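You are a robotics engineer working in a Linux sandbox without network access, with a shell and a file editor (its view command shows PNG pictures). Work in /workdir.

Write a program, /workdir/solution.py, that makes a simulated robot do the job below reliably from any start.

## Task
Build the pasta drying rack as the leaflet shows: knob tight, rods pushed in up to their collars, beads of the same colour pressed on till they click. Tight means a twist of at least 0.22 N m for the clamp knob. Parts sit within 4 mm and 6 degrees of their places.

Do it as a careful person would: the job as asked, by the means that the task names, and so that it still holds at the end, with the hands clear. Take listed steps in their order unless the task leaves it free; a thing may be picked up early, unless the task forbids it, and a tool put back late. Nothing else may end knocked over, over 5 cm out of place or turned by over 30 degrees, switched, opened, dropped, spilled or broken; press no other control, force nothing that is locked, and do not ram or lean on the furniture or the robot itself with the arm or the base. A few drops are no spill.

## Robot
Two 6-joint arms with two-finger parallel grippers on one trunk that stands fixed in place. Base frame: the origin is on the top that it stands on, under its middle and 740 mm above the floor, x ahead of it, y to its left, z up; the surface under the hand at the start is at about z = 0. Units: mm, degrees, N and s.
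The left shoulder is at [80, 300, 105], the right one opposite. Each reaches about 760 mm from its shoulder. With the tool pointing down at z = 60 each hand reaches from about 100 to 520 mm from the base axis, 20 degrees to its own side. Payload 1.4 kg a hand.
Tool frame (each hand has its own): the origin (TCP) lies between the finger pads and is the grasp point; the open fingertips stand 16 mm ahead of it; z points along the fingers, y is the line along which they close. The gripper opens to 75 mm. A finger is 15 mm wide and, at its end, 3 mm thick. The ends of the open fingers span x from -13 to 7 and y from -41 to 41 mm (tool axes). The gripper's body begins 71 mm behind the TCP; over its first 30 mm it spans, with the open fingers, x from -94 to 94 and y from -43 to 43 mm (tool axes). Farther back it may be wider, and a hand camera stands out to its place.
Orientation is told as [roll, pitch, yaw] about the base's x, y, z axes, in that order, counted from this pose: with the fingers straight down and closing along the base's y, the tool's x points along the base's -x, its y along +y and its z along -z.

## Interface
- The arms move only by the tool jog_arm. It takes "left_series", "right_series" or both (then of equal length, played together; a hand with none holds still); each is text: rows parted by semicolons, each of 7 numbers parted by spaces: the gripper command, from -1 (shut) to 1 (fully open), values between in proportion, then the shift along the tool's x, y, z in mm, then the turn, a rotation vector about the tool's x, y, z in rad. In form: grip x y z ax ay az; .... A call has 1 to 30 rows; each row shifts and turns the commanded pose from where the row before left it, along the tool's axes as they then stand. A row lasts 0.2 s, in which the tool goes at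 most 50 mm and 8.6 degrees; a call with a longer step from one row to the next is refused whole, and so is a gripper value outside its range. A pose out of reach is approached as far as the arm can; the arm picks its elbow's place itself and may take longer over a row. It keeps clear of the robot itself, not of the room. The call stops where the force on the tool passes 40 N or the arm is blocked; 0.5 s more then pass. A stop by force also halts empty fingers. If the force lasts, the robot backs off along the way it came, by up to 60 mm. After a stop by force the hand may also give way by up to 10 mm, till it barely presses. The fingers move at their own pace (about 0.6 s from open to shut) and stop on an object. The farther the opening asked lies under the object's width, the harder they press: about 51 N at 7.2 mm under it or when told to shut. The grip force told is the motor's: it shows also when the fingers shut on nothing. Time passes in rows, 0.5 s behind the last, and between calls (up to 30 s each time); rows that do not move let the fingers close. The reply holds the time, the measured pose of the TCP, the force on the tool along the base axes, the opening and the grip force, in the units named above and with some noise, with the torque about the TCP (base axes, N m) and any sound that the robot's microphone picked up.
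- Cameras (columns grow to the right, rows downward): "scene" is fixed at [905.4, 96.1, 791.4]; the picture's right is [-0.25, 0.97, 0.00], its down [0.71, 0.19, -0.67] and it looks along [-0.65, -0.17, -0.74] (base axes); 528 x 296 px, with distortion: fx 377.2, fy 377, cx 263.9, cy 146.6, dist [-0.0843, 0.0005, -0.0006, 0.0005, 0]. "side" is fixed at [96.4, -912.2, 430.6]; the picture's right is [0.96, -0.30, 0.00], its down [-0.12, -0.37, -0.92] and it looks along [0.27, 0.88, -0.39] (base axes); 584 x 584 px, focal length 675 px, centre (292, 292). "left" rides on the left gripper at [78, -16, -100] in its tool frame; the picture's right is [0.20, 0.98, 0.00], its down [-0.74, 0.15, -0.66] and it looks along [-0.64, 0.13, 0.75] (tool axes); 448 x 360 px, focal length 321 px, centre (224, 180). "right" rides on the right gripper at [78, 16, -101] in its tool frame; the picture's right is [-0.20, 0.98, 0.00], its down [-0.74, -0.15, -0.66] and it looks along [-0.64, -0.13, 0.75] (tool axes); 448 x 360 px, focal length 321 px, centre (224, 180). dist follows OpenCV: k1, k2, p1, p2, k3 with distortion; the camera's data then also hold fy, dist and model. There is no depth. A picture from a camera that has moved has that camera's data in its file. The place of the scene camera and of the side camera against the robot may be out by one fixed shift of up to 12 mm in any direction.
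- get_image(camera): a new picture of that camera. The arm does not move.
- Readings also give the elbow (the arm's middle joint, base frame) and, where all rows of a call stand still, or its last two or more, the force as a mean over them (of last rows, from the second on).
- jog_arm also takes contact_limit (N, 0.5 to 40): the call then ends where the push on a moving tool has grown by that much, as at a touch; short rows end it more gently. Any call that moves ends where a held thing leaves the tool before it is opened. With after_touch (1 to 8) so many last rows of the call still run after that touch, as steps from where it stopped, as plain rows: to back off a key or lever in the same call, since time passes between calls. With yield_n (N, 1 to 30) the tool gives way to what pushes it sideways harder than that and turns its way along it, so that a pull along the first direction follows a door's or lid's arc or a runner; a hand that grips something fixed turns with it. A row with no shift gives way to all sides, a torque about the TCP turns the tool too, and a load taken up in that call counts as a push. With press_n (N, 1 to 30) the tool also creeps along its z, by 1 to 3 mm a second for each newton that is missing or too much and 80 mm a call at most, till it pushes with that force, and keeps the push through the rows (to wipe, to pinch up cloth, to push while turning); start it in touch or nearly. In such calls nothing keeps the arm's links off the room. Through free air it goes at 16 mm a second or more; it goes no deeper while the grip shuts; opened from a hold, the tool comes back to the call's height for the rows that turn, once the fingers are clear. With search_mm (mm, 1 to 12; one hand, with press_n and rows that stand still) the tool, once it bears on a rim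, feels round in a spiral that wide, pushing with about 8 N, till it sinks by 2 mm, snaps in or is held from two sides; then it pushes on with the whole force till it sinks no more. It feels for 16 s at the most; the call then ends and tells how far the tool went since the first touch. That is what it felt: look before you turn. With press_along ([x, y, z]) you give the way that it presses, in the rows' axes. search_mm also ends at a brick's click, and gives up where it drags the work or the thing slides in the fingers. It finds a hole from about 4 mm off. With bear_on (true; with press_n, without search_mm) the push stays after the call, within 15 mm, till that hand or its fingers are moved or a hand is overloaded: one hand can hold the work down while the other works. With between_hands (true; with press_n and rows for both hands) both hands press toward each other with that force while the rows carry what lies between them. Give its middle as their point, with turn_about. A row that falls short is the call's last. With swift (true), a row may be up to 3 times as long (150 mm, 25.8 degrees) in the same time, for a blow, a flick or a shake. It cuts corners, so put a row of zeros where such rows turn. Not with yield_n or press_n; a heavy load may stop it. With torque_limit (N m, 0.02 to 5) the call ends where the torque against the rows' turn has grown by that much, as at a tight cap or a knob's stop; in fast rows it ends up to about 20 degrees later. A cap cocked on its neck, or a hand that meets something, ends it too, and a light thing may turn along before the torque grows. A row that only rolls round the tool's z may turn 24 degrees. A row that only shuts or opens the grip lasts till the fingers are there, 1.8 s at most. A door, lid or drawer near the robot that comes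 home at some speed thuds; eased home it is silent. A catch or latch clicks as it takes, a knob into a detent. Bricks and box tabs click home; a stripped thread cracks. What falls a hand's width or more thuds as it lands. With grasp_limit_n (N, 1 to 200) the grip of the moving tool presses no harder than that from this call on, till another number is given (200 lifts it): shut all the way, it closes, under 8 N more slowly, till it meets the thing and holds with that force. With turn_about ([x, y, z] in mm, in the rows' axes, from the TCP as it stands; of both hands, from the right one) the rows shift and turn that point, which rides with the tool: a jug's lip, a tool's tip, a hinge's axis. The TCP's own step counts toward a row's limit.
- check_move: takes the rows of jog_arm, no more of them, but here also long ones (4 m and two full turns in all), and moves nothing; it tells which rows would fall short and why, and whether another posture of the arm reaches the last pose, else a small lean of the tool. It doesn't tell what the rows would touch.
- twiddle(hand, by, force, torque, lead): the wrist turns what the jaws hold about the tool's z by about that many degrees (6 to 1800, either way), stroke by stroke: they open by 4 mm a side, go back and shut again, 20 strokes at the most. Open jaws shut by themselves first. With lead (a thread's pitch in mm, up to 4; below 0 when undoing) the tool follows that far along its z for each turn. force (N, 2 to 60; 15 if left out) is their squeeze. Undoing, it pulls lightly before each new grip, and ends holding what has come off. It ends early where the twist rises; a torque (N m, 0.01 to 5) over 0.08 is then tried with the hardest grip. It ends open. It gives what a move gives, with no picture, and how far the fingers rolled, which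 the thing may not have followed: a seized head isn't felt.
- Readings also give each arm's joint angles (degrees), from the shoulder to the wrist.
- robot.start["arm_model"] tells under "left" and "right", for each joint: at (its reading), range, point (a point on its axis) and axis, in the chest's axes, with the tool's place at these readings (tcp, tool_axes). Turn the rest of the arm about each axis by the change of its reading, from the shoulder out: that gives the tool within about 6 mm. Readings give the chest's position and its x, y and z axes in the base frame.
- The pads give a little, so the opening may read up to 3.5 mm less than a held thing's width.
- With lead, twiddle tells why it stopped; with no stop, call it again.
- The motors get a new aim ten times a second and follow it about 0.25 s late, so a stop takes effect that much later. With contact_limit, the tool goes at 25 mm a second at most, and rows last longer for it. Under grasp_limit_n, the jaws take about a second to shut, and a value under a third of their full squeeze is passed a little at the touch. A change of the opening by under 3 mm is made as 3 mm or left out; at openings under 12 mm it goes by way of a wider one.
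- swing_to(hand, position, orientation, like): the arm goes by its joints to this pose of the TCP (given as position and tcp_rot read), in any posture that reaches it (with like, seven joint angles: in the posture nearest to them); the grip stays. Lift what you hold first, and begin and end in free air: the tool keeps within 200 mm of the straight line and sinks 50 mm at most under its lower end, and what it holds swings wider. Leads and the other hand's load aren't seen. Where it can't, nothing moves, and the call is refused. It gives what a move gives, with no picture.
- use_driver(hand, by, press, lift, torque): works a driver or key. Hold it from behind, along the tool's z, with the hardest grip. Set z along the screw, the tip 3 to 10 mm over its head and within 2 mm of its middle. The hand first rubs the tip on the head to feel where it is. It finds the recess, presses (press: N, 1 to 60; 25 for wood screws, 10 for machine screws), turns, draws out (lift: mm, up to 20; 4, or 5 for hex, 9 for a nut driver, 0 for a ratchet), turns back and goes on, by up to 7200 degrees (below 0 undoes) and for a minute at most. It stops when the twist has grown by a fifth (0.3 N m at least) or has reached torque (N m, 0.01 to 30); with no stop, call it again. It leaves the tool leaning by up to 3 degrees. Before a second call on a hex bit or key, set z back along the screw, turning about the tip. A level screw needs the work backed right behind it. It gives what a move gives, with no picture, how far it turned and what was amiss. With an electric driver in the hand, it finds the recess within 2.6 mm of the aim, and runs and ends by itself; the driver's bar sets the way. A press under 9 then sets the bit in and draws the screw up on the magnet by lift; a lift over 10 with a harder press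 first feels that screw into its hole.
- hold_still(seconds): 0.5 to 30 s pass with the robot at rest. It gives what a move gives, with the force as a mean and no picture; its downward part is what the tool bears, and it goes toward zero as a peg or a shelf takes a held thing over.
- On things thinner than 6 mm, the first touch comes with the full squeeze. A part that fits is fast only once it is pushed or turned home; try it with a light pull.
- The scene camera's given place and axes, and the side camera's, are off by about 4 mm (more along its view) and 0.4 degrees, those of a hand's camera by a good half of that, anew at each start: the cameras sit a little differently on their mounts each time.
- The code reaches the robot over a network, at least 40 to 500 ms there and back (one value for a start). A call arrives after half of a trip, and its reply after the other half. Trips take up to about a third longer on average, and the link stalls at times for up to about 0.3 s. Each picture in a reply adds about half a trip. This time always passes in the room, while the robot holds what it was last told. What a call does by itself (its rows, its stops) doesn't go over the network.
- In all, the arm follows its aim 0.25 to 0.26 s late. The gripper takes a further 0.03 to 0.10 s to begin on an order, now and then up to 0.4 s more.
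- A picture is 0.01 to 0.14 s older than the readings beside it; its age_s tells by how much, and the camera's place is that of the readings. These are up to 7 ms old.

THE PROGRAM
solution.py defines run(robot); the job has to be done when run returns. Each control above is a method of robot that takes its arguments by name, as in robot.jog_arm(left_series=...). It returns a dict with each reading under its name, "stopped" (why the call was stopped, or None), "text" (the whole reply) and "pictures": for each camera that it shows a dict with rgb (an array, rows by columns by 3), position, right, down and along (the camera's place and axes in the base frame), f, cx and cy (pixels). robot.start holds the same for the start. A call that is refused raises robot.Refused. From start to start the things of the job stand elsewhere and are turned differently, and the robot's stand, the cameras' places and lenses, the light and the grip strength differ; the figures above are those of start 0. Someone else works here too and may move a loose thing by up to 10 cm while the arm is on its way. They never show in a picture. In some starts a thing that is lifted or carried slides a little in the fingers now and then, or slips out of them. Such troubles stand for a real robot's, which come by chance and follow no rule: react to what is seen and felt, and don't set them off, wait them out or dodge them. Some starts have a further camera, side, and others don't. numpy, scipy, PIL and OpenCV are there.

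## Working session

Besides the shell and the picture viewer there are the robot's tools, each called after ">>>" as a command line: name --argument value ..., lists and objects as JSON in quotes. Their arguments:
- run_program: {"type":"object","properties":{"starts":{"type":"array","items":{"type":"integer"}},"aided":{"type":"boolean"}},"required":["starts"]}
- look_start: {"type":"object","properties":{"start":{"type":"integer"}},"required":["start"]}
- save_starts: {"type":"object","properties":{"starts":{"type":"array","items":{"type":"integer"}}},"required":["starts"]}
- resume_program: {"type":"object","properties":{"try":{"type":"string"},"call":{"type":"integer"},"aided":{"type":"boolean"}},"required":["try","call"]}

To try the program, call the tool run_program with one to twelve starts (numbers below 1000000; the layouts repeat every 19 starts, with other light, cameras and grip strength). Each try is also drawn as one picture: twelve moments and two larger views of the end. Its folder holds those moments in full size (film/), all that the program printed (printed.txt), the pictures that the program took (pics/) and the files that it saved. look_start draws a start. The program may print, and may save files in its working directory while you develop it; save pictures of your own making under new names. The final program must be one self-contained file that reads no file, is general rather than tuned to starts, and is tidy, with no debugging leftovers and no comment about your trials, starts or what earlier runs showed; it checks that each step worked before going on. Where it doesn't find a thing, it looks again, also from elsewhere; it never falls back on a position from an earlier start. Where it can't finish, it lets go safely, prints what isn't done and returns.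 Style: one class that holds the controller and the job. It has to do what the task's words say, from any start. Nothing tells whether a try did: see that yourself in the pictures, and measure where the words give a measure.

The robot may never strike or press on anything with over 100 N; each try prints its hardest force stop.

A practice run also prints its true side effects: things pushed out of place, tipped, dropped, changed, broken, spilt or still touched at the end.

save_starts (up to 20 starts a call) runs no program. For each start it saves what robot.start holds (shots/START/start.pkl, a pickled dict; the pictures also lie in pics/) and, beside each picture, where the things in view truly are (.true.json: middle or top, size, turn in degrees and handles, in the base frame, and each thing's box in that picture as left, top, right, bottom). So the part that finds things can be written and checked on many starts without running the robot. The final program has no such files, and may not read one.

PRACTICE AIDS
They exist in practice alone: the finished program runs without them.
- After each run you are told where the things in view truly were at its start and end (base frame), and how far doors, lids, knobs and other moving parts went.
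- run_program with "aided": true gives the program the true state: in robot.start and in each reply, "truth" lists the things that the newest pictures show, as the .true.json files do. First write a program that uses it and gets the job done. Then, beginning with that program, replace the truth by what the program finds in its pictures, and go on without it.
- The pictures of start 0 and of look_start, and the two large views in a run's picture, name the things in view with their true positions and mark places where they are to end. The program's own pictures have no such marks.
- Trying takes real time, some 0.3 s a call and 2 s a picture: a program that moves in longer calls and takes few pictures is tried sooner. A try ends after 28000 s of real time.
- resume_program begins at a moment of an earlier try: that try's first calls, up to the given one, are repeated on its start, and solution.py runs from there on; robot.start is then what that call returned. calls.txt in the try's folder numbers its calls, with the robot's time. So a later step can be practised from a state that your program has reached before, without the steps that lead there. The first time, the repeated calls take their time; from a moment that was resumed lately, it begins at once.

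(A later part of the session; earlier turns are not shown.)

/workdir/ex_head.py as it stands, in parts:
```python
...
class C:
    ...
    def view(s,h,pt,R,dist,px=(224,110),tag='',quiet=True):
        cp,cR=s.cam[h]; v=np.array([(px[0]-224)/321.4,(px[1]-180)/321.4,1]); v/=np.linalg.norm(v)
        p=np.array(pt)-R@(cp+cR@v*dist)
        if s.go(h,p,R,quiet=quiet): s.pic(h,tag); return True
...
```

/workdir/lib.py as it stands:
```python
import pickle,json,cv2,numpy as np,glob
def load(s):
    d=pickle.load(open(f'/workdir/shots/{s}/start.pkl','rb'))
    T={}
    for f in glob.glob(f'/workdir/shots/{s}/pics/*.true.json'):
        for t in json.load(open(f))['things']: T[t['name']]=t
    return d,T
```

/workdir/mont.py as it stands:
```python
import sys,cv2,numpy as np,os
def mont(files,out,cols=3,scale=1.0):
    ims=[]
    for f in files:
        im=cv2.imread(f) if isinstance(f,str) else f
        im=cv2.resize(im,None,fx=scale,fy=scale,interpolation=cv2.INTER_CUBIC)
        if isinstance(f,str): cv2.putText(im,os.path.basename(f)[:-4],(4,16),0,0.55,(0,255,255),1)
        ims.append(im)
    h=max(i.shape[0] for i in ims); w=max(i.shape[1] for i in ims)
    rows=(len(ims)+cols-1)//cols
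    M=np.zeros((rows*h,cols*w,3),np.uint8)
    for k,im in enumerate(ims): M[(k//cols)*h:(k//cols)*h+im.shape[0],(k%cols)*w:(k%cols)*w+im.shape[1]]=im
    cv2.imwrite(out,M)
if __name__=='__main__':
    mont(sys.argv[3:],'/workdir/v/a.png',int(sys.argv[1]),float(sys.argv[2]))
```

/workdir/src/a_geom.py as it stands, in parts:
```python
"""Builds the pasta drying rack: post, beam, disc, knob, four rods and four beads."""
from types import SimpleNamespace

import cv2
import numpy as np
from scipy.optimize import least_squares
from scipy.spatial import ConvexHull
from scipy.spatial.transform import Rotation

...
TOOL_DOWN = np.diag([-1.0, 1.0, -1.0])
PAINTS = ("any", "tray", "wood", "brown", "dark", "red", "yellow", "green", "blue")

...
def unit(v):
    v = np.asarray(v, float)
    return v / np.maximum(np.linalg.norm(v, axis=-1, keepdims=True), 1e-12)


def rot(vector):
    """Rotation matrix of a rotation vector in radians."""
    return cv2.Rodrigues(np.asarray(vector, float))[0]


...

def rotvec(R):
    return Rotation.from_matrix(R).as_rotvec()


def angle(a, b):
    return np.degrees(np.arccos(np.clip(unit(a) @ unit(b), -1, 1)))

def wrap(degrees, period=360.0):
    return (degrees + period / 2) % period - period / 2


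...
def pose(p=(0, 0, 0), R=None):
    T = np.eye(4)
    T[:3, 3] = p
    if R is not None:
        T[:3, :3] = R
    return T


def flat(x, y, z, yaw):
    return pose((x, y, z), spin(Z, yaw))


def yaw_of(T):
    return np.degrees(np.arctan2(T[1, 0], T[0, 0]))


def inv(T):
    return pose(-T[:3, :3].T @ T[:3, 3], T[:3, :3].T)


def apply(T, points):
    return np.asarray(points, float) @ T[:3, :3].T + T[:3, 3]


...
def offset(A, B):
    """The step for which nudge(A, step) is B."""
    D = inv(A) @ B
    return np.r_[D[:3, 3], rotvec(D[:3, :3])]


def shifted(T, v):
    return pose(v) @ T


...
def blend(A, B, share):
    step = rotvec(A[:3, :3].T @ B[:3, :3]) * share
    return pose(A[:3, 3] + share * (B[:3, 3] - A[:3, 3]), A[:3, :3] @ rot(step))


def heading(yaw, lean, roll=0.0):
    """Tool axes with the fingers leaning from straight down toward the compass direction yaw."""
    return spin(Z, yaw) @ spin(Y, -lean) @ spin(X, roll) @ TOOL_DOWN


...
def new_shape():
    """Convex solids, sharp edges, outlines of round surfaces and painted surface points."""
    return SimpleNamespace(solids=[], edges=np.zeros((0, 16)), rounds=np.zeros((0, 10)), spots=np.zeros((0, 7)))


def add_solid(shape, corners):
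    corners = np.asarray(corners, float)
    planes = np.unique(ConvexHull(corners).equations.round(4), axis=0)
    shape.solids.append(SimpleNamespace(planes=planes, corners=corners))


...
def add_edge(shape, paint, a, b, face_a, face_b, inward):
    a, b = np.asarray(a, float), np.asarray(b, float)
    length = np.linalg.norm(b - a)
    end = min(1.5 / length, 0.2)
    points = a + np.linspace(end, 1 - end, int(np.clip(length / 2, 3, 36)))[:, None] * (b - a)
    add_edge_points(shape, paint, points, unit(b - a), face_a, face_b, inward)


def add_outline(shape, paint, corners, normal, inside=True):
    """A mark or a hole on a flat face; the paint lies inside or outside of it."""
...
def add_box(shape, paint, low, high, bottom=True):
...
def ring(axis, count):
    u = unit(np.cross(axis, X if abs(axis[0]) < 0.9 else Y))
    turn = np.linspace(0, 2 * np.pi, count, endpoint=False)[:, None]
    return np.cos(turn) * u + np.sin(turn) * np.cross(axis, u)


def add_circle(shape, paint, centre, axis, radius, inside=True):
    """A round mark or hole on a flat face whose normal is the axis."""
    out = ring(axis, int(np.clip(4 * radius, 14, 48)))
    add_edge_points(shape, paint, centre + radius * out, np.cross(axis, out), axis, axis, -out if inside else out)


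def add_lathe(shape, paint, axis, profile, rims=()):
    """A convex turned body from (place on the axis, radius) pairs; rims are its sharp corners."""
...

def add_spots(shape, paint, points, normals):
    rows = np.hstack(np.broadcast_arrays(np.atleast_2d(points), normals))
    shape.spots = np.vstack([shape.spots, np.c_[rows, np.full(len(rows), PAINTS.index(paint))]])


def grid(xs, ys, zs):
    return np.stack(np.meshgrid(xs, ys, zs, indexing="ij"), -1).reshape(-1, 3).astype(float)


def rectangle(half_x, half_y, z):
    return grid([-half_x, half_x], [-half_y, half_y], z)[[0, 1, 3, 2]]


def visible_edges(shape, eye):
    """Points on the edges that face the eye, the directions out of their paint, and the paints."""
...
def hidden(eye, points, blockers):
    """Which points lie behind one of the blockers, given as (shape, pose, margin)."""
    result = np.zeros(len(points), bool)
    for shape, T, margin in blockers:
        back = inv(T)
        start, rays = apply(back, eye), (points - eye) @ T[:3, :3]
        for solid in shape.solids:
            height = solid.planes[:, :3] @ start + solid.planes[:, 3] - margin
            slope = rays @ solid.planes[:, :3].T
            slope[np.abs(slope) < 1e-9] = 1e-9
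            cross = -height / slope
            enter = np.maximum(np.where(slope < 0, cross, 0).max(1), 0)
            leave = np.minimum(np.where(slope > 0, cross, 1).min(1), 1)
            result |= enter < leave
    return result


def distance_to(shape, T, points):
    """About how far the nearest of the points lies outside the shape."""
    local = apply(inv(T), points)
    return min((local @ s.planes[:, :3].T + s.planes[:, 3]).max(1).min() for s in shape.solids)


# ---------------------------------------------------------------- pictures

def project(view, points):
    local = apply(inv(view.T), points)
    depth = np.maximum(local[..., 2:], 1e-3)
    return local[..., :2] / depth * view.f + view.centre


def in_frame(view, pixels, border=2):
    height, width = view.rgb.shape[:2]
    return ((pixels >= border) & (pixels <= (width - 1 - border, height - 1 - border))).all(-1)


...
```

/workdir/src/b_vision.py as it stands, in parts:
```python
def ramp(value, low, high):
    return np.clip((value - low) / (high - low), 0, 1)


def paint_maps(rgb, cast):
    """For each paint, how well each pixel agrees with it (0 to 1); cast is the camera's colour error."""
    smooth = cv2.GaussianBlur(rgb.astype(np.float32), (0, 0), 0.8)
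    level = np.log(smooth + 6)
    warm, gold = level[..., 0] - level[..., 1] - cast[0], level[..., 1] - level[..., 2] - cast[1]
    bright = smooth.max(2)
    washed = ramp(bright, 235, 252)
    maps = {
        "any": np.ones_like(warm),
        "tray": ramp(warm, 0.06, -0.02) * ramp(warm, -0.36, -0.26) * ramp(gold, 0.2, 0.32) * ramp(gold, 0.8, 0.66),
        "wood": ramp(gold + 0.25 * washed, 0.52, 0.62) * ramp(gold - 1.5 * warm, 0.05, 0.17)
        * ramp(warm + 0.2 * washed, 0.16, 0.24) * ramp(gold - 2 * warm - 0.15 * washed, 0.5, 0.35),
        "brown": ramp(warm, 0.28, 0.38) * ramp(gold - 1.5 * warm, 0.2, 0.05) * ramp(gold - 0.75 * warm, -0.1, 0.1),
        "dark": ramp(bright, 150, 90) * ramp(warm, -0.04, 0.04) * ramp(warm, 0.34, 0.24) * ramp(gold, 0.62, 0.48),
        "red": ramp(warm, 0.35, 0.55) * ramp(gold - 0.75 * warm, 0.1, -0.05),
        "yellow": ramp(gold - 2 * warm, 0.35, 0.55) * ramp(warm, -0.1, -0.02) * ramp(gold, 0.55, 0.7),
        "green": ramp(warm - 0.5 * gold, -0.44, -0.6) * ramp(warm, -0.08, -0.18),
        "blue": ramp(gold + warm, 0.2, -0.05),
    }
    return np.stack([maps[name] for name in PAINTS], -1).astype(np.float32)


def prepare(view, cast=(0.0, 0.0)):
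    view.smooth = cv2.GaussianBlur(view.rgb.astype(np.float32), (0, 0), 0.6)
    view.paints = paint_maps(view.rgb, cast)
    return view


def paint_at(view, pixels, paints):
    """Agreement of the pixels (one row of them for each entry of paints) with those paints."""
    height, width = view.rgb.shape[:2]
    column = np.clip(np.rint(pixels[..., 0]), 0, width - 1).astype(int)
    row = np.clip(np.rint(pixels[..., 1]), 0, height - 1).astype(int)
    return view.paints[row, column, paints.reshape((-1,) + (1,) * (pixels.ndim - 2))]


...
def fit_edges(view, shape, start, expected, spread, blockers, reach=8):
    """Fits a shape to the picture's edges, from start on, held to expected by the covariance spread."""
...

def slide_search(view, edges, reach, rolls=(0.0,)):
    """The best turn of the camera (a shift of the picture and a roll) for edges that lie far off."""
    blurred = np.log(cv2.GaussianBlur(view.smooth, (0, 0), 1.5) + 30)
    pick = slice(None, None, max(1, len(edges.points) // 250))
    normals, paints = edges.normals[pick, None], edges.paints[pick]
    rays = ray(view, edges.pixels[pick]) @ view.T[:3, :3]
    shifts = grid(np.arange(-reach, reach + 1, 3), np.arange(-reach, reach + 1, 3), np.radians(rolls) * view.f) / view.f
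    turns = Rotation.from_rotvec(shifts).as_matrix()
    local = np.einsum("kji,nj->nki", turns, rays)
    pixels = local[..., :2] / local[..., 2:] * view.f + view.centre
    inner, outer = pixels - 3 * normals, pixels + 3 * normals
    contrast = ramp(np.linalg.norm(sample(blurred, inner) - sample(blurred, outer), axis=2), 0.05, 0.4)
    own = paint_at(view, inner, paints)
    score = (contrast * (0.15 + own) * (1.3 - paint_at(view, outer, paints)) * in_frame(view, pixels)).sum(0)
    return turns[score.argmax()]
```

View /workdir/v/a.png

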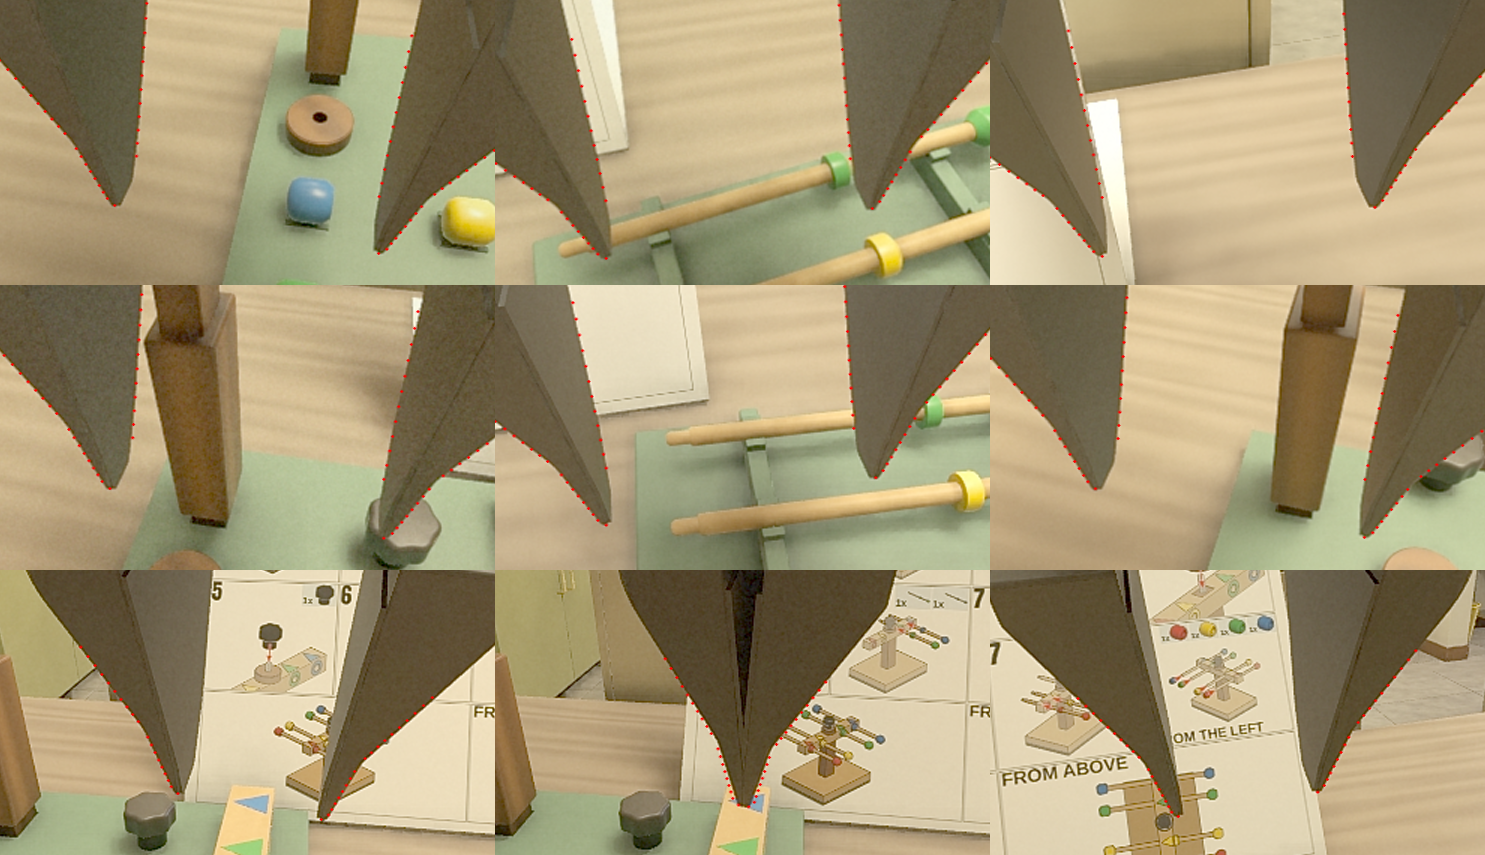

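```bash
cd /workdir && python3 - <<'E'
s=open('src/a_geom.py').read()
s=s.replace('''from types import SimpleNamespace

import cv2
import numpy as np
from scipy.optimize import least_squares
from scipy.spatial import ConvexHull
''','''from functools import lru_cache
from itertools import product
from types import SimpleNamespace

import cv2
import numpy as np
from scipy.linalg import block_diag
from scipy.sparse.csgraph import dijkstra
from scipy.spatial import ConvexHull
''')
s=s.replace('"dark", "red"','"dark", "paper", "red"')
s=s.replace('''def rotvec(R):
    return Rotation.from_matrix(R).as_rotvec()
''','''def rotvec(R):
    if R.trace() < -0.9:
        return Rotation.from_matrix(R).as_rotvec()
    skew = np.array([R[2, 1] - R[1, 2], R[0, 2] - R[2, 0], R[1, 0] - R[0, 1]])
    return unit(skew) * np.arctan2(np.sqrt(skew @ skew), R.trace() - 1)
''')
s=s.replace('''def shifted(T, v):''','''def adjoint(T):
    """Turns a small step along T's own axes into the same motion told in the base frame."""
    A = block_diag(T[:3, :3], T[:3, :3])
    A[:3, 3:] = np.cross(T[:3, 3], T[:3, :3].T).T
    return A


def doubt(shift, turn):
    """Covariance of a step from its standard deviations in mm and in degrees."""
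    return np.diag(np.r_[np.ones(3) * shift, np.radians(np.ones(3) * turn)] ** 2)


def shifted(T, v):''')
s=s.replace('''    """Convex solids, sharp edges, outlines of round surfaces and painted surface points."""
    return SimpleNamespace(solids=[], edges=np.zeros((0, 16)), rounds=np.zeros((0, 10)), spots=np.zeros((0, 7)))


def add_solid(shape, corners):
    corners = np.asarray(corners, float)
    planes = np.unique(ConvexHull(corners).equations.round(4), axis=0)
    shape.solids.append(SimpleNamespace(planes=planes, corners=corners))
''','''    """Convex solids (as planes) with a cloud of their surface points, sharp edges and round surfaces."""
    return SimpleNamespace(solids=[], cloud=np.zeros((0, 3)), edges=np.zeros((0, 16)), rounds=np.zeros((0, 10)))


def add_solid(shape, corners, spacing=5.0):
    hull = ConvexHull(corners)
    shape.solids.append(np.unique(hull.equations.round(4), axis=0))
    points = [hull.points[hull.vertices]]
    for face, corner in product(range(len(hull.simplices)), range(3)):
        if hull.equations[face, :3] @ hull.equations[hull.neighbors[face, corner], :3] < 0.9999:
            a, b = hull.points[np.delete(hull.simplices[face], corner)]
            points.append(np.linspace(a, b, int(np.linalg.norm(b - a) / spacing) + 2))
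    points = np.vstack(points)
    shape.cloud = np.vstack([shape.cloud, points[np.unique(points // (0.7 * spacing), axis=0, return_index=True)[1]]])
    shape.low, shape.high = shape.cloud.min(0), shape.cloud.max(0)
    shape.centre, shape.radius = (shape.low + shape.high) / 2, np.linalg.norm(shape.high - shape.low) / 2
''')
i=s.index('def add_spots'); j=s.index('def grid(')
s=s[:i]+s[j:]
s=s.replace('''        for solid in shape.solids:
            height = solid.planes[:, :3] @ start + solid.planes[:, 3] - margin
            slope = rays @ solid.planes[:, :3].T
''','''        share = np.clip(rays @ (shape.centre - start) / (rays * rays).sum(1), 0, 1)[:, None]
        if not (np.linalg.norm(start + share * rays - shape.centre, axis=1) < shape.radius + 2).any():
            continue
        for planes in shape.solids:
            height = planes[:, :3] @ start + planes[:, 3] - margin
            slope = rays @ planes[:, :3].T
''').replace('''        back = inv(T)
        start, rays = apply(back, eye), (points - eye) @ T[:3, :3]''','''        start, rays = apply(inv(T), eye), (points - eye) @ T[:3, :3]''')
i=s.index('def distance_to'); j=s.index('# ---------------------------------------------------------------- pictures')
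s=s[:i]+'''def gap_between(first, second, limit):
    """About how far two bodies, given as (shape, pose), are apart, as far as that is under the limit."""
    centres = [apply(T, shape.centre) for shape, T in (first, second)]
    if np.linalg.norm(centres[0] - centres[1]) > first[0].radius + second[0].radius + limit:
        return limit
    for (shape, T), (other, U) in ((first, second), (second, first)):
        points = apply(inv(T) @ U, other.cloud)
        points = points[((points > shape.low - max(limit, 0)) & (points < shape.high + max(limit, 0))).all(1)]
        if len(points):
            limit = min(limit, *((points @ planes[:, :3].T + planes[:, 3]).max(1).min() for planes in shape.solids))
    return limit


'''+s[j:]
open('src/a_geom.py','w').write(s)
s=open('src/b_vision.py').read()
s=s.replace('''        "red": ramp(warm, 0.35''','''        "paper": ramp(bright, 70, 110) * ramp(warm, -0.06, 0.0) * ramp(warm + gold, 0.62, 0.48) * ramp(gold, 0.0, 0.08),
        "red": ramp(warm, 0.35''')
s=s.replace('''def paint_maps(rgb, cast):
    """For each paint, how well each pixel agrees with it (0 to 1); cast is the camera's colour error."""''','''def paint_maps(rgb):
    """For each paint, how well each pixel agrees with it (0 to 1)."""''').replace(" - cast[0]","").replace(" - cast[1]","")
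i=s.index('def prepare'); j=s.index('def paint_at')
s=s[:i]+'''def new_view(picture):
    """A picture without its lens's distortion, with the camera's given pose and the paint maps."""
    rgb, centre = np.asarray(picture["rgb"]), np.array([picture["cx"], picture["cy"]]) - 0.5
    if picture.get("dist") is not None:
        lens = np.array([[picture["f"], 0, centre[0]], [0, picture["f"], centre[1]], [0, 0, 1]])
        rgb = cv2.undistort(rgb, lens, np.asarray(picture["dist"], float))
    axes = Rotation.from_matrix(np.array([picture["right"], picture["down"], picture["along"]]).T).as_matrix()
    return SimpleNamespace(T=pose(picture["position"], axes), f=picture["f"], centre=centre, rgb=rgb,
                           smooth=cv2.GaussianBlur(rgb.astype(np.float32), (0, 0), 0.6), paints=paint_maps(rgb))


'''+s[j:]
i=s.index('def slide_search')
s=s[:i]+'''def search_places(view, shape, rests, centre, reach, step, count=4):
    """The likeliest poses of a shape that lies as one of the rests, shifted to within reach of centre."""
    eye, found = view.T[:3, 3], []
    cell = step * int(min(reach, 50) * 2 / step + 1)
    shifts = grid(*[np.arange(step / 2, cell, step) - cell / 2] * 2, 0)
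    cells = np.arange(-(reach // cell + (reach % cell > cell / 2)), reach / cell + 0.5) * cell
    for place, rest in product(grid(centre[0] + cells, centre[1] + cells, 0), rests):
        T = shifted(rest, place)
        points, outs, paints = visible_edges(shape, apply(inv(T), eye))
        rows = np.flatnonzero(paints)
        rows = rows[np.linspace(0, len(rows) - 1, 70).astype(int)]
        points, outs = apply(T, points[rows])[:, None] + shifts, step * 0.7 * outs[rows, None] @ T[:3, :3].T
        inner, outer = project(view, points - outs), project(view, points + outs)
        seen = in_frame(view, inner) & in_frame(view, outer)
        score = (seen * (paint_at(view, inner, paints[rows]) - paint_at(view, outer, paints[rows]))).mean(0)
        found.append((score.max(), shifted(T, shifts[score.argmax()])))
    return sorted(found, key=lambda entry: -entry[0])[:count]
'''
open('src/b_vision.py','w').write(s)
E
cat > src/c_parts.py <<'E'


# ---------------------------------------------------------------- the parts (sizes in mm)

HOLES = {"red": -88.0, "yellow": -42.0, "green": 42.0, "blue": 88.0}
BASE_TOP, TRAY_TOP = 30.0, 16.0
POST_FOOT, POST_SHOULDER, POST_NECK, POST_TOP = 24.0, 132.0, 156.0, 181.0
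BEAM_HALF = np.array([108.0, 15.0, 13.0])
DISC_TOP, KNOB_TOP = 12.0, 30.0
ROD_TIP, COLLAR_FACE = 120.0, -15.0


def base_shape():
    shape = new_shape()
    add_box(shape, "wood", (-95, -75, 3), (95, 75, BASE_TOP), bottom=False)
    add_outline(shape, "wood", rectangle(14.2, 9.2, BASE_TOP), Z, inside=False)
    return shape


def tray_shape():
    shape = new_shape()
    add_box(shape, "tray", (-120, -120, 0), (120, 120, TRAY_TOP), bottom=False)
    return shape


def holder_shape():
    shape = new_shape()
    add_box(shape, "tray", (-100, -140, 0), (100, 140, 8), bottom=False)
    for y in (-75, 75):
        add_box(shape, "tray", (-95, y - 4.8, 8), (95, y + 4.8, 24), bottom=False)
    return shape


def leaflet_shape():
    """The leaning sheet and its stand; the origin is the middle of the sheet's foot."""
    shape = new_shape()
    sheet = np.array([(0, -210, 2), (0, 210, 2), (111, 210, 265), (111, -210, 265)], float)
    add_solid(shape, np.vstack([sheet, grid(193, [-210, 210], 0)]), 10)
    add_outline(shape, "paper", sheet, unit((-265, 0, 111)))
    return shape


def post_shape():
    shape = new_shape()
    add_box(shape, "brown", (-13.7, -8.7, 0), (13.7, 8.7, POST_FOOT))
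    add_box(shape, "brown", (-17.5, -12.7, POST_FOOT), (17.5, 12.7, POST_SHOULDER))
    add_box(shape, "brown", (-12.7, -7.8, POST_SHOULDER), (12.7, 7.8, POST_NECK), bottom=False)
    add_lathe(shape, "any", Z, [(POST_NECK, 3.8), (POST_TOP - 1, 3.8), (POST_TOP, 3)], [2])
    return shape


def beam_shape():
    """x runs from the red hole to the blue one; the rings are on the -y side."""
    shape = new_shape()
    side, top = BEAM_HALF[1:]
    add_box(shape, "wood", -BEAM_HALF, BEAM_HALF)
    add_outline(shape, "wood", rectangle(13.2, 8.2, top), Z, inside=False)
    for colour, x in HOLES.items():
        add_outline(shape, colour, [(x - 11, -12, top), (x + 11, -12, top), (x, 12, top)], Z)
        add_circle(shape, colour, np.array([x, -side, 0]), -Y, 11)
        add_circle(shape, "any", np.array([x, -side, 0]), -Y, 5.2)
        add_circle(shape, "wood", np.array([x, side, 0]), Y, 5.2, inside=False)
    return shape


def disc_shape():
    shape = new_shape()
    add_lathe(shape, "brown", Z, [(0, 18.2), (DISC_TOP, 18.2)], [0, 1])
    add_circle(shape, "brown", DISC_TOP * Z, Z, 4.3, inside=False)
    return shape


def knob_shape():
    shape = new_shape()
    add_lathe(shape, "dark", Z, [(0, 9.7), (16, 9.7)], [0])
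    add_lathe(shape, "dark", Z, [(16, 15.6), (KNOB_TOP - 1, 15.6)], [0, 1])
    return shape


def rod_shape(colour):
    """y runs from the head to the tip."""
    shape = new_shape()
    add_lathe(shape, "wood", Y, [(108, 3.8), (ROD_TIP - 1, 3.8), (ROD_TIP, 3)], [2])
    add_lathe(shape, "wood", Y, [(COLLAR_FACE, 5), (108, 5)], [1])
    add_lathe(shape, "wood", Y, [(-96, 5), (-23, 5)])
    add_lathe(shape, colour, Y, [(-22.8, 9.1), (COLLAR_FACE, 9.1)], [0, 1])
    add_lathe(shape, colour, Y, [(-120, 3), (-118, 6.6), (-112.7, 10.8), (-103.6, 10.8), (-97.5, 6.6), (-95.5, 5)],
              range(5))
    return shape


def bead_shape(colour):
    """The bore opens toward -y."""
    shape = new_shape()
    add_lathe(shape, colour, Y, [(-11, 7.3), (-7.5, 10.2), (7.3, 10.2), (11, 6.3)], range(4))
    add_circle(shape, colour, -11 * Y, -Y, 4.4, inside=False)
    return shape


@lru_cache(maxsize=None)
def hand_shape(gap):
    """The gripper in its tool frame; its edges are the outline of the fingers as its own camera sees them."""
    shape = new_shape()
    levels = [(16, -5, 6.4, 2.6), (13, -10, 6.5, 3), (-13, -28, 7.4, 6.8), (-30, -40, 8, 13.2), (-48, -76, 9, 20),
              (-49, -94, 11, 22), (-62, -94, 11, 22)]
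    for side in (1, -1):
        for part in (levels[:3], levels[2:4], levels[3:5], levels[5:]):
            add_solid(shape, np.vstack([grid([x0, x1], [side * gap / 2, side * (gap / 2 + thick)], z)
                                        for z, x0, x1, thick in part]))
        points = (np.array([(6.3, 2.6, 15.1), (7.3, 6.8, -13.1), (8.3, 17, -40), (-10.5, 0.4, 12), (-39.8, 0.4, -30),
                            (6.3, 0.4, 15.1)]) + gap / 2 * Y) * (1, side, 1)
        for a, b, inward in ((0, 1, -side * Y), (1, 2, -side * Y), (3, 4, side * Y), (5, 0, -Z)):
            add_edge(shape, "any", points[a], points[b], X, X, inward)
    add_solid(shape, grid([-90, 8], [-45, 45], [-85, -56]), 8)
    add_solid(shape, np.vstack([(-44, 0, z) + 33 * ring(Z, 8) for z in (-85, -190)]), 10)
    add_solid(shape, grid([62, 96], [-33, 33], [-118, -84]), 8)
    add_solid(shape, np.vstack([grid(62, [-22, 22], [-118, -100]), grid(-14, [-10, 10], [-150, -130])]), 10)
    return shape


def tube_shape(a, b, radius):
    shape = new_shape()
    ball = np.vstack([ring(Z, 8), np.eye(3), -np.eye(3), unit(grid(*[[-1, 1]] * 3))]) * radius
    add_solid(shape, np.vstack([a + ball, b + ball]), 15)
    return shape
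E
cat > src/d_arm.py <<'E'


# ---------------------------------------------------------------- the arms

HANDS = ("left", "right")
OTHER = {"left": "right", "right": "left"}
FULL_GAP = 75.0
LINK_MASSES = (1.4, 1.0, 0.45, 0.4, 0.7)
# Joint errors in degrees, by rows: fixed offset, sag for each N m, backlash, and what is new after each move.
JOINT_ERRORS = np.array([[0, 0, 0, 0, 0, 0], [0, 0.05, 0.12, 0.1, 0.1, 0], [-0.12, -0.03, -0.02, -0.02, -0.03, -0.02],
                         [0, 0, 0, 0, 0, 0]])
JOINT_DOUBTS = np.array([[1, 1, 1.5, 3, 3, 3], [0.01, 0.08, 0.15, 0.25, 0.4, 0.01], [0.05] * 6,
                         [0.05, 0.05, 0.06, 0.1, 0.1, 0.1]])


def new_arm(model, chest):
    joints = [i for i, (low, high) in enumerate(model["range"]) if high > low]
    points = np.array(model["point"])[joints] + chest
    tool = pose(np.add(model["tcp"], chest), Rotation.from_matrix(np.array(model["tool_axes"]).T).as_matrix())
    foot = points[0] * (1, 1, 0)
    return SimpleNamespace(
        joints=joints, zero=np.array(model["at"])[joints], limits=np.array(model["range"])[joints].T, points=points,
        axes=unit(np.array(model["axis"])[joints]), tool=tool, foot=foot,
        links=[tube_shape(foot + 20 * Z, foot + 90 * Z, 48), tube_shape(points[1], points[2], 36),
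               tube_shape(points[2], points[3], 40), tube_shape(points[3], points[4], 42)],
        errors=JOINT_ERRORS.copy(), play=np.zeros(6), q=np.array(model["at"])[joints], grip=1.0, held=None)


def chain(arm, q):
    """The tool's pose, a point and the axis of each joint, and how each link has moved from the model."""
    T, links = np.eye(4), []
    for point, turn in zip(arm.points, arm.axes * np.radians(q - arm.zero)[:, None]):
        R = rot(turn)
        T = T @ pose(point - R @ point, R)
        links.append(T)
    links = np.array(links)
    points = np.einsum("kij,kj->ki", links[:, :3, :3], arm.points) + links[:, :3, 3]
    return T @ arm.tool, points, np.einsum("kij,kj->ki", links[:, :3, :3], arm.axes), links


def error_factors(arm, q):
    """What the rows of the joint errors are multiplied by in this posture."""
    T, points, axes, _ = chain(arm, q)
    centres = np.vstack([(points[1:3] + points[2:4]) / 2, points[4:], points[5] + 50 * T[:3, 2]])
    weights = np.triu(np.ones((6, 5)), -1) * LINK_MASSES * 9.81e-3
    levers = weights @ centres - weights.sum(1, keepdims=True) * points
    return np.array([np.ones(6), (np.cross(levers, -Z) * axes).sum(1), arm.play, np.ones(6)])


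def joint_errors(arm, q):
    return (arm.errors * error_factors(arm, q)).sum(0)


def bearing(arm, point):
    """The compass direction of a point as seen from the arm's foot."""
    return np.degrees(np.arctan2(point[1] - arm.foot[1], point[0] - arm.foot[0]))


def solve_joints(arm, T, q=None):
    """The joint angles that put the model's tool at T, found from q on; None where there are none."""
    if q is None:
        turn = bearing(arm, apply(T, apply(inv(arm.tool), arm.points[5])))
        roll = wrap(yaw_of(T @ pose(R=TOOL_DOWN)) - turn)
        q = np.array([turn * arm.axes[0, 2], 10, 90, 55, 90, np.clip(roll, -110, 110) * arm.axes[5, 2]])
    for _ in range(30):
        now, points, axes, _ = chain(arm, q)
        miss = np.r_[T[:3, 3] - now[:3, 3], 200 * rotvec(T[:3, :3] @ now[:3, :3].T)]
        if miss @ miss < 1e-3:
            return q
        slopes = np.c_[np.cross(axes, now[:3, 3] - points), 200 * axes]
        step = np.degrees(np.linalg.solve(slopes @ slopes.T + 25 * np.eye(6), slopes @ miss))
        q = q + step * min(1, 25 / np.abs(step).max())
    return None


def joint_room(arm, q):
    """How many degrees the nearest joint is from its stop."""
    return -np.inf if q is None else min((q - arm.limits[0]).min(), (arm.limits[1] - q).min())


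def tool_reading(reply, hand):
    turn = Rotation.from_euler("xyz", reply[hand + "_tcp_rot"], degrees=True).as_matrix()
    return pose(reply[hand + "_position"], turn @ TOOL_DOWN)


def paced(poses, pace):
    """Poses along the given ones, at most pace mm apart (a degree counts as 6 mm), starting and ending gently."""
    steps = [offset(a, b) for a, b in zip(poses, poses[1:])]
    marks = np.r_[0, np.cumsum([max(np.linalg.norm(s[:3]), 6 * np.degrees(np.linalg.norm(s[3:])), 1e-6) for s in steps])]
    count = 1
    while True:
        lengths = np.minimum(np.minimum(np.arange(count) + 1, count - np.arange(count)) / 3, 1)
        if lengths.sum() * pace >= marks[-1]:
            break
        count += 1
    places = np.interp(np.cumsum(lengths) / lengths.sum() * marks[-1], marks, np.arange(len(poses)))
    starts = np.minimum(places.astype(int), len(steps) - 1)
    return [blend(poses[i], poses[i + 1], place - i) for i, place in zip(starts, places)]
E
cat > dev.py <<'E'
import sys,pickle,glob,json
for _f in sorted(glob.glob('/workdir/src/[a-d]_*.py')): exec(compile(open(_f).read(),_f,'exec'))
from scipy.optimize import least_squares
from mont import mont
from lib import load
np.set_printoptions(linewidth=200,suppress=True,precision=2)
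def rundir(n,st=None): return glob.glob(f'/workdir/runs/{int(n):03d}_start{"*" if st is None else st}')[0]
def runlog(n,st=None): return pickle.load(open(rundir(n,st)+'/log.pkl','rb'))
mkview=new_view
def tpose(t,z=None,dy=0):
    c=t['centre']; return flat(c[0],c[1],c[2] if z is None else z,t['yaw']+dy)
def draw(view,items,scale=2,crop=None,gamma=0.7,flip=True):
    im=(255*(view.rgb[:,:,::-1]/255.)**gamma).astype(np.uint8)
    im=cv2.resize(im,None,fx=scale,fy=scale,interpolation=cv2.INTER_CUBIC)
    for it in items:
        if isinstance(it[0],np.ndarray): px,col=it
        else:
            sh,T,col=it
            P,M,_=visible_edges(sh,apply(inv(T),view.T[:3,3])); P=apply(T,P)
            P=P[~hidden(view.T[:3,3],P,[(sh,T,-0.3)])]; px=project(view,P)
        for u in px:
            if np.abs(u).max()<2000: cv2.circle(im,tuple(((u+.5)*scale*16-8).astype(int)),12,col,-1,cv2.LINE_AA,4)
    if crop is not None:
        x,y,w,h=[int(c*scale) for c in crop]; x=int(np.clip(x-w//2,0,im.shape[1]-w)); y=int(np.clip(y-h//2,0,im.shape[0]-h)); im=im[y:y+h,x:x+w]
    return np.ascontiguousarray(im[::-1,::-1] if flip else im)
E
cat > t10.py <<'E'
from dev import *
import time
t=time.time(); H=hand_shape(75); print(time.time()-t,len(H.cloud),[len(s) for s in H.solids])
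for f in(base_shape,post_shape,beam_shape,leaflet_shape,lambda:rod_shape('red')): s=f(); print(len(s.cloud),end=' ')
out=[]
for s in range(19):
    d,T=load(s)
    for h in HANDS:
        v=new_view(d['pictures'][h]); v.T=inv(tool_reading(d,h))@v.T
        E=new_shape(); E.__dict__.update(H.__dict__); E.solids=[]
        S=adjoint(v.T)@doubt(2.5,.25)@adjoint(v.T).T
        f=fit_edges(v,E,np.eye(4),np.eye(4),S,[],14)
        o=offset(v.T,inv(f.T)@v.T); out.append(np.r_[o[:3],f.match])
out=np.array(out); print(out[:,3]); print(out[[10,11,14,15,22,23]]); print(out.std(0),out.mean(0))
a=new_arm(d['arm_model']['left'],np.array(d['chest position']))
t=time.time()
for y in(0,-60,-110,60): print(solve_joints(a,pose((300,100,150),heading(y,20))))
print(time.time()-t, error_factors(a,a.q))
a=new_arm(d['arm_model']['right'],np.array(d['chest position']))
for y in(0,60,110,-60): print(solve_joints(a,pose((300,-100,150),heading(y,20))))
E
python3 t10.py
```

```text
0.02542257308959961 1018 [8, 6, 6, 6, 8, 6, 6, 6, 6, 10, 6, 6]
300 300 224 280 496 [0.93 0.91 0.94 0.94 0.92 0.93 0.92 0.92 0.92 0.86 0.9  0.67 0.83 0.89 0.91 0.92 0.85 0.92 0.92 0.93 0.93 0.93 0.93 0.93 0.93 0.92 0.84 0.91 0.85 0.93 0.91 0.87 0.93 0.93 0.89 0.93 0.93 0.91]
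[[-1.02 -1.49 -0.9   0.9 ]
 [ 1.13  1.39 -0.79  0.67]
 [-0.08 -0.68  0.52  0.91]
 [-1.32  0.31 -3.32  0.92]
 [-0.05 -2.05 -4.24  0.93]
 [-1.35 -3.11 -1.36  0.93]]
[1.38 1.43 2.24 0.05] [-0.15  0.06 -0.71  0.9 ]
[ 41.74   2.2   96.14  66.46 103.16  39.98]
[ 38.81   0.62  98.06  62.56  82.9  -20.01]
[ 37.13   6.29  91.24  76.35  70.92 -71.84]
[ 42.63  11.13  85.58  87.84 109.5  103.41]
0.012691974639892578 [[ 1.    1.    1.    1.    1.    1.  ]
 [ 0.    8.76  5.22  0.15  0.   -0.  ]
 [ 0.    0.    0.    0.    0.    0.  ]
 [ 1.    1.    1.    1.    1.    1.  ]]
[ 41.71   2.16  96.19  66.44 103.15  39.94]
[ 38.76   0.56  98.13  62.55  82.88 -20.07]
[ 37.05   6.23  91.32  76.35  70.91 -71.93]
[ 42.58  11.11  85.61  87.8  109.5  103.36]
```

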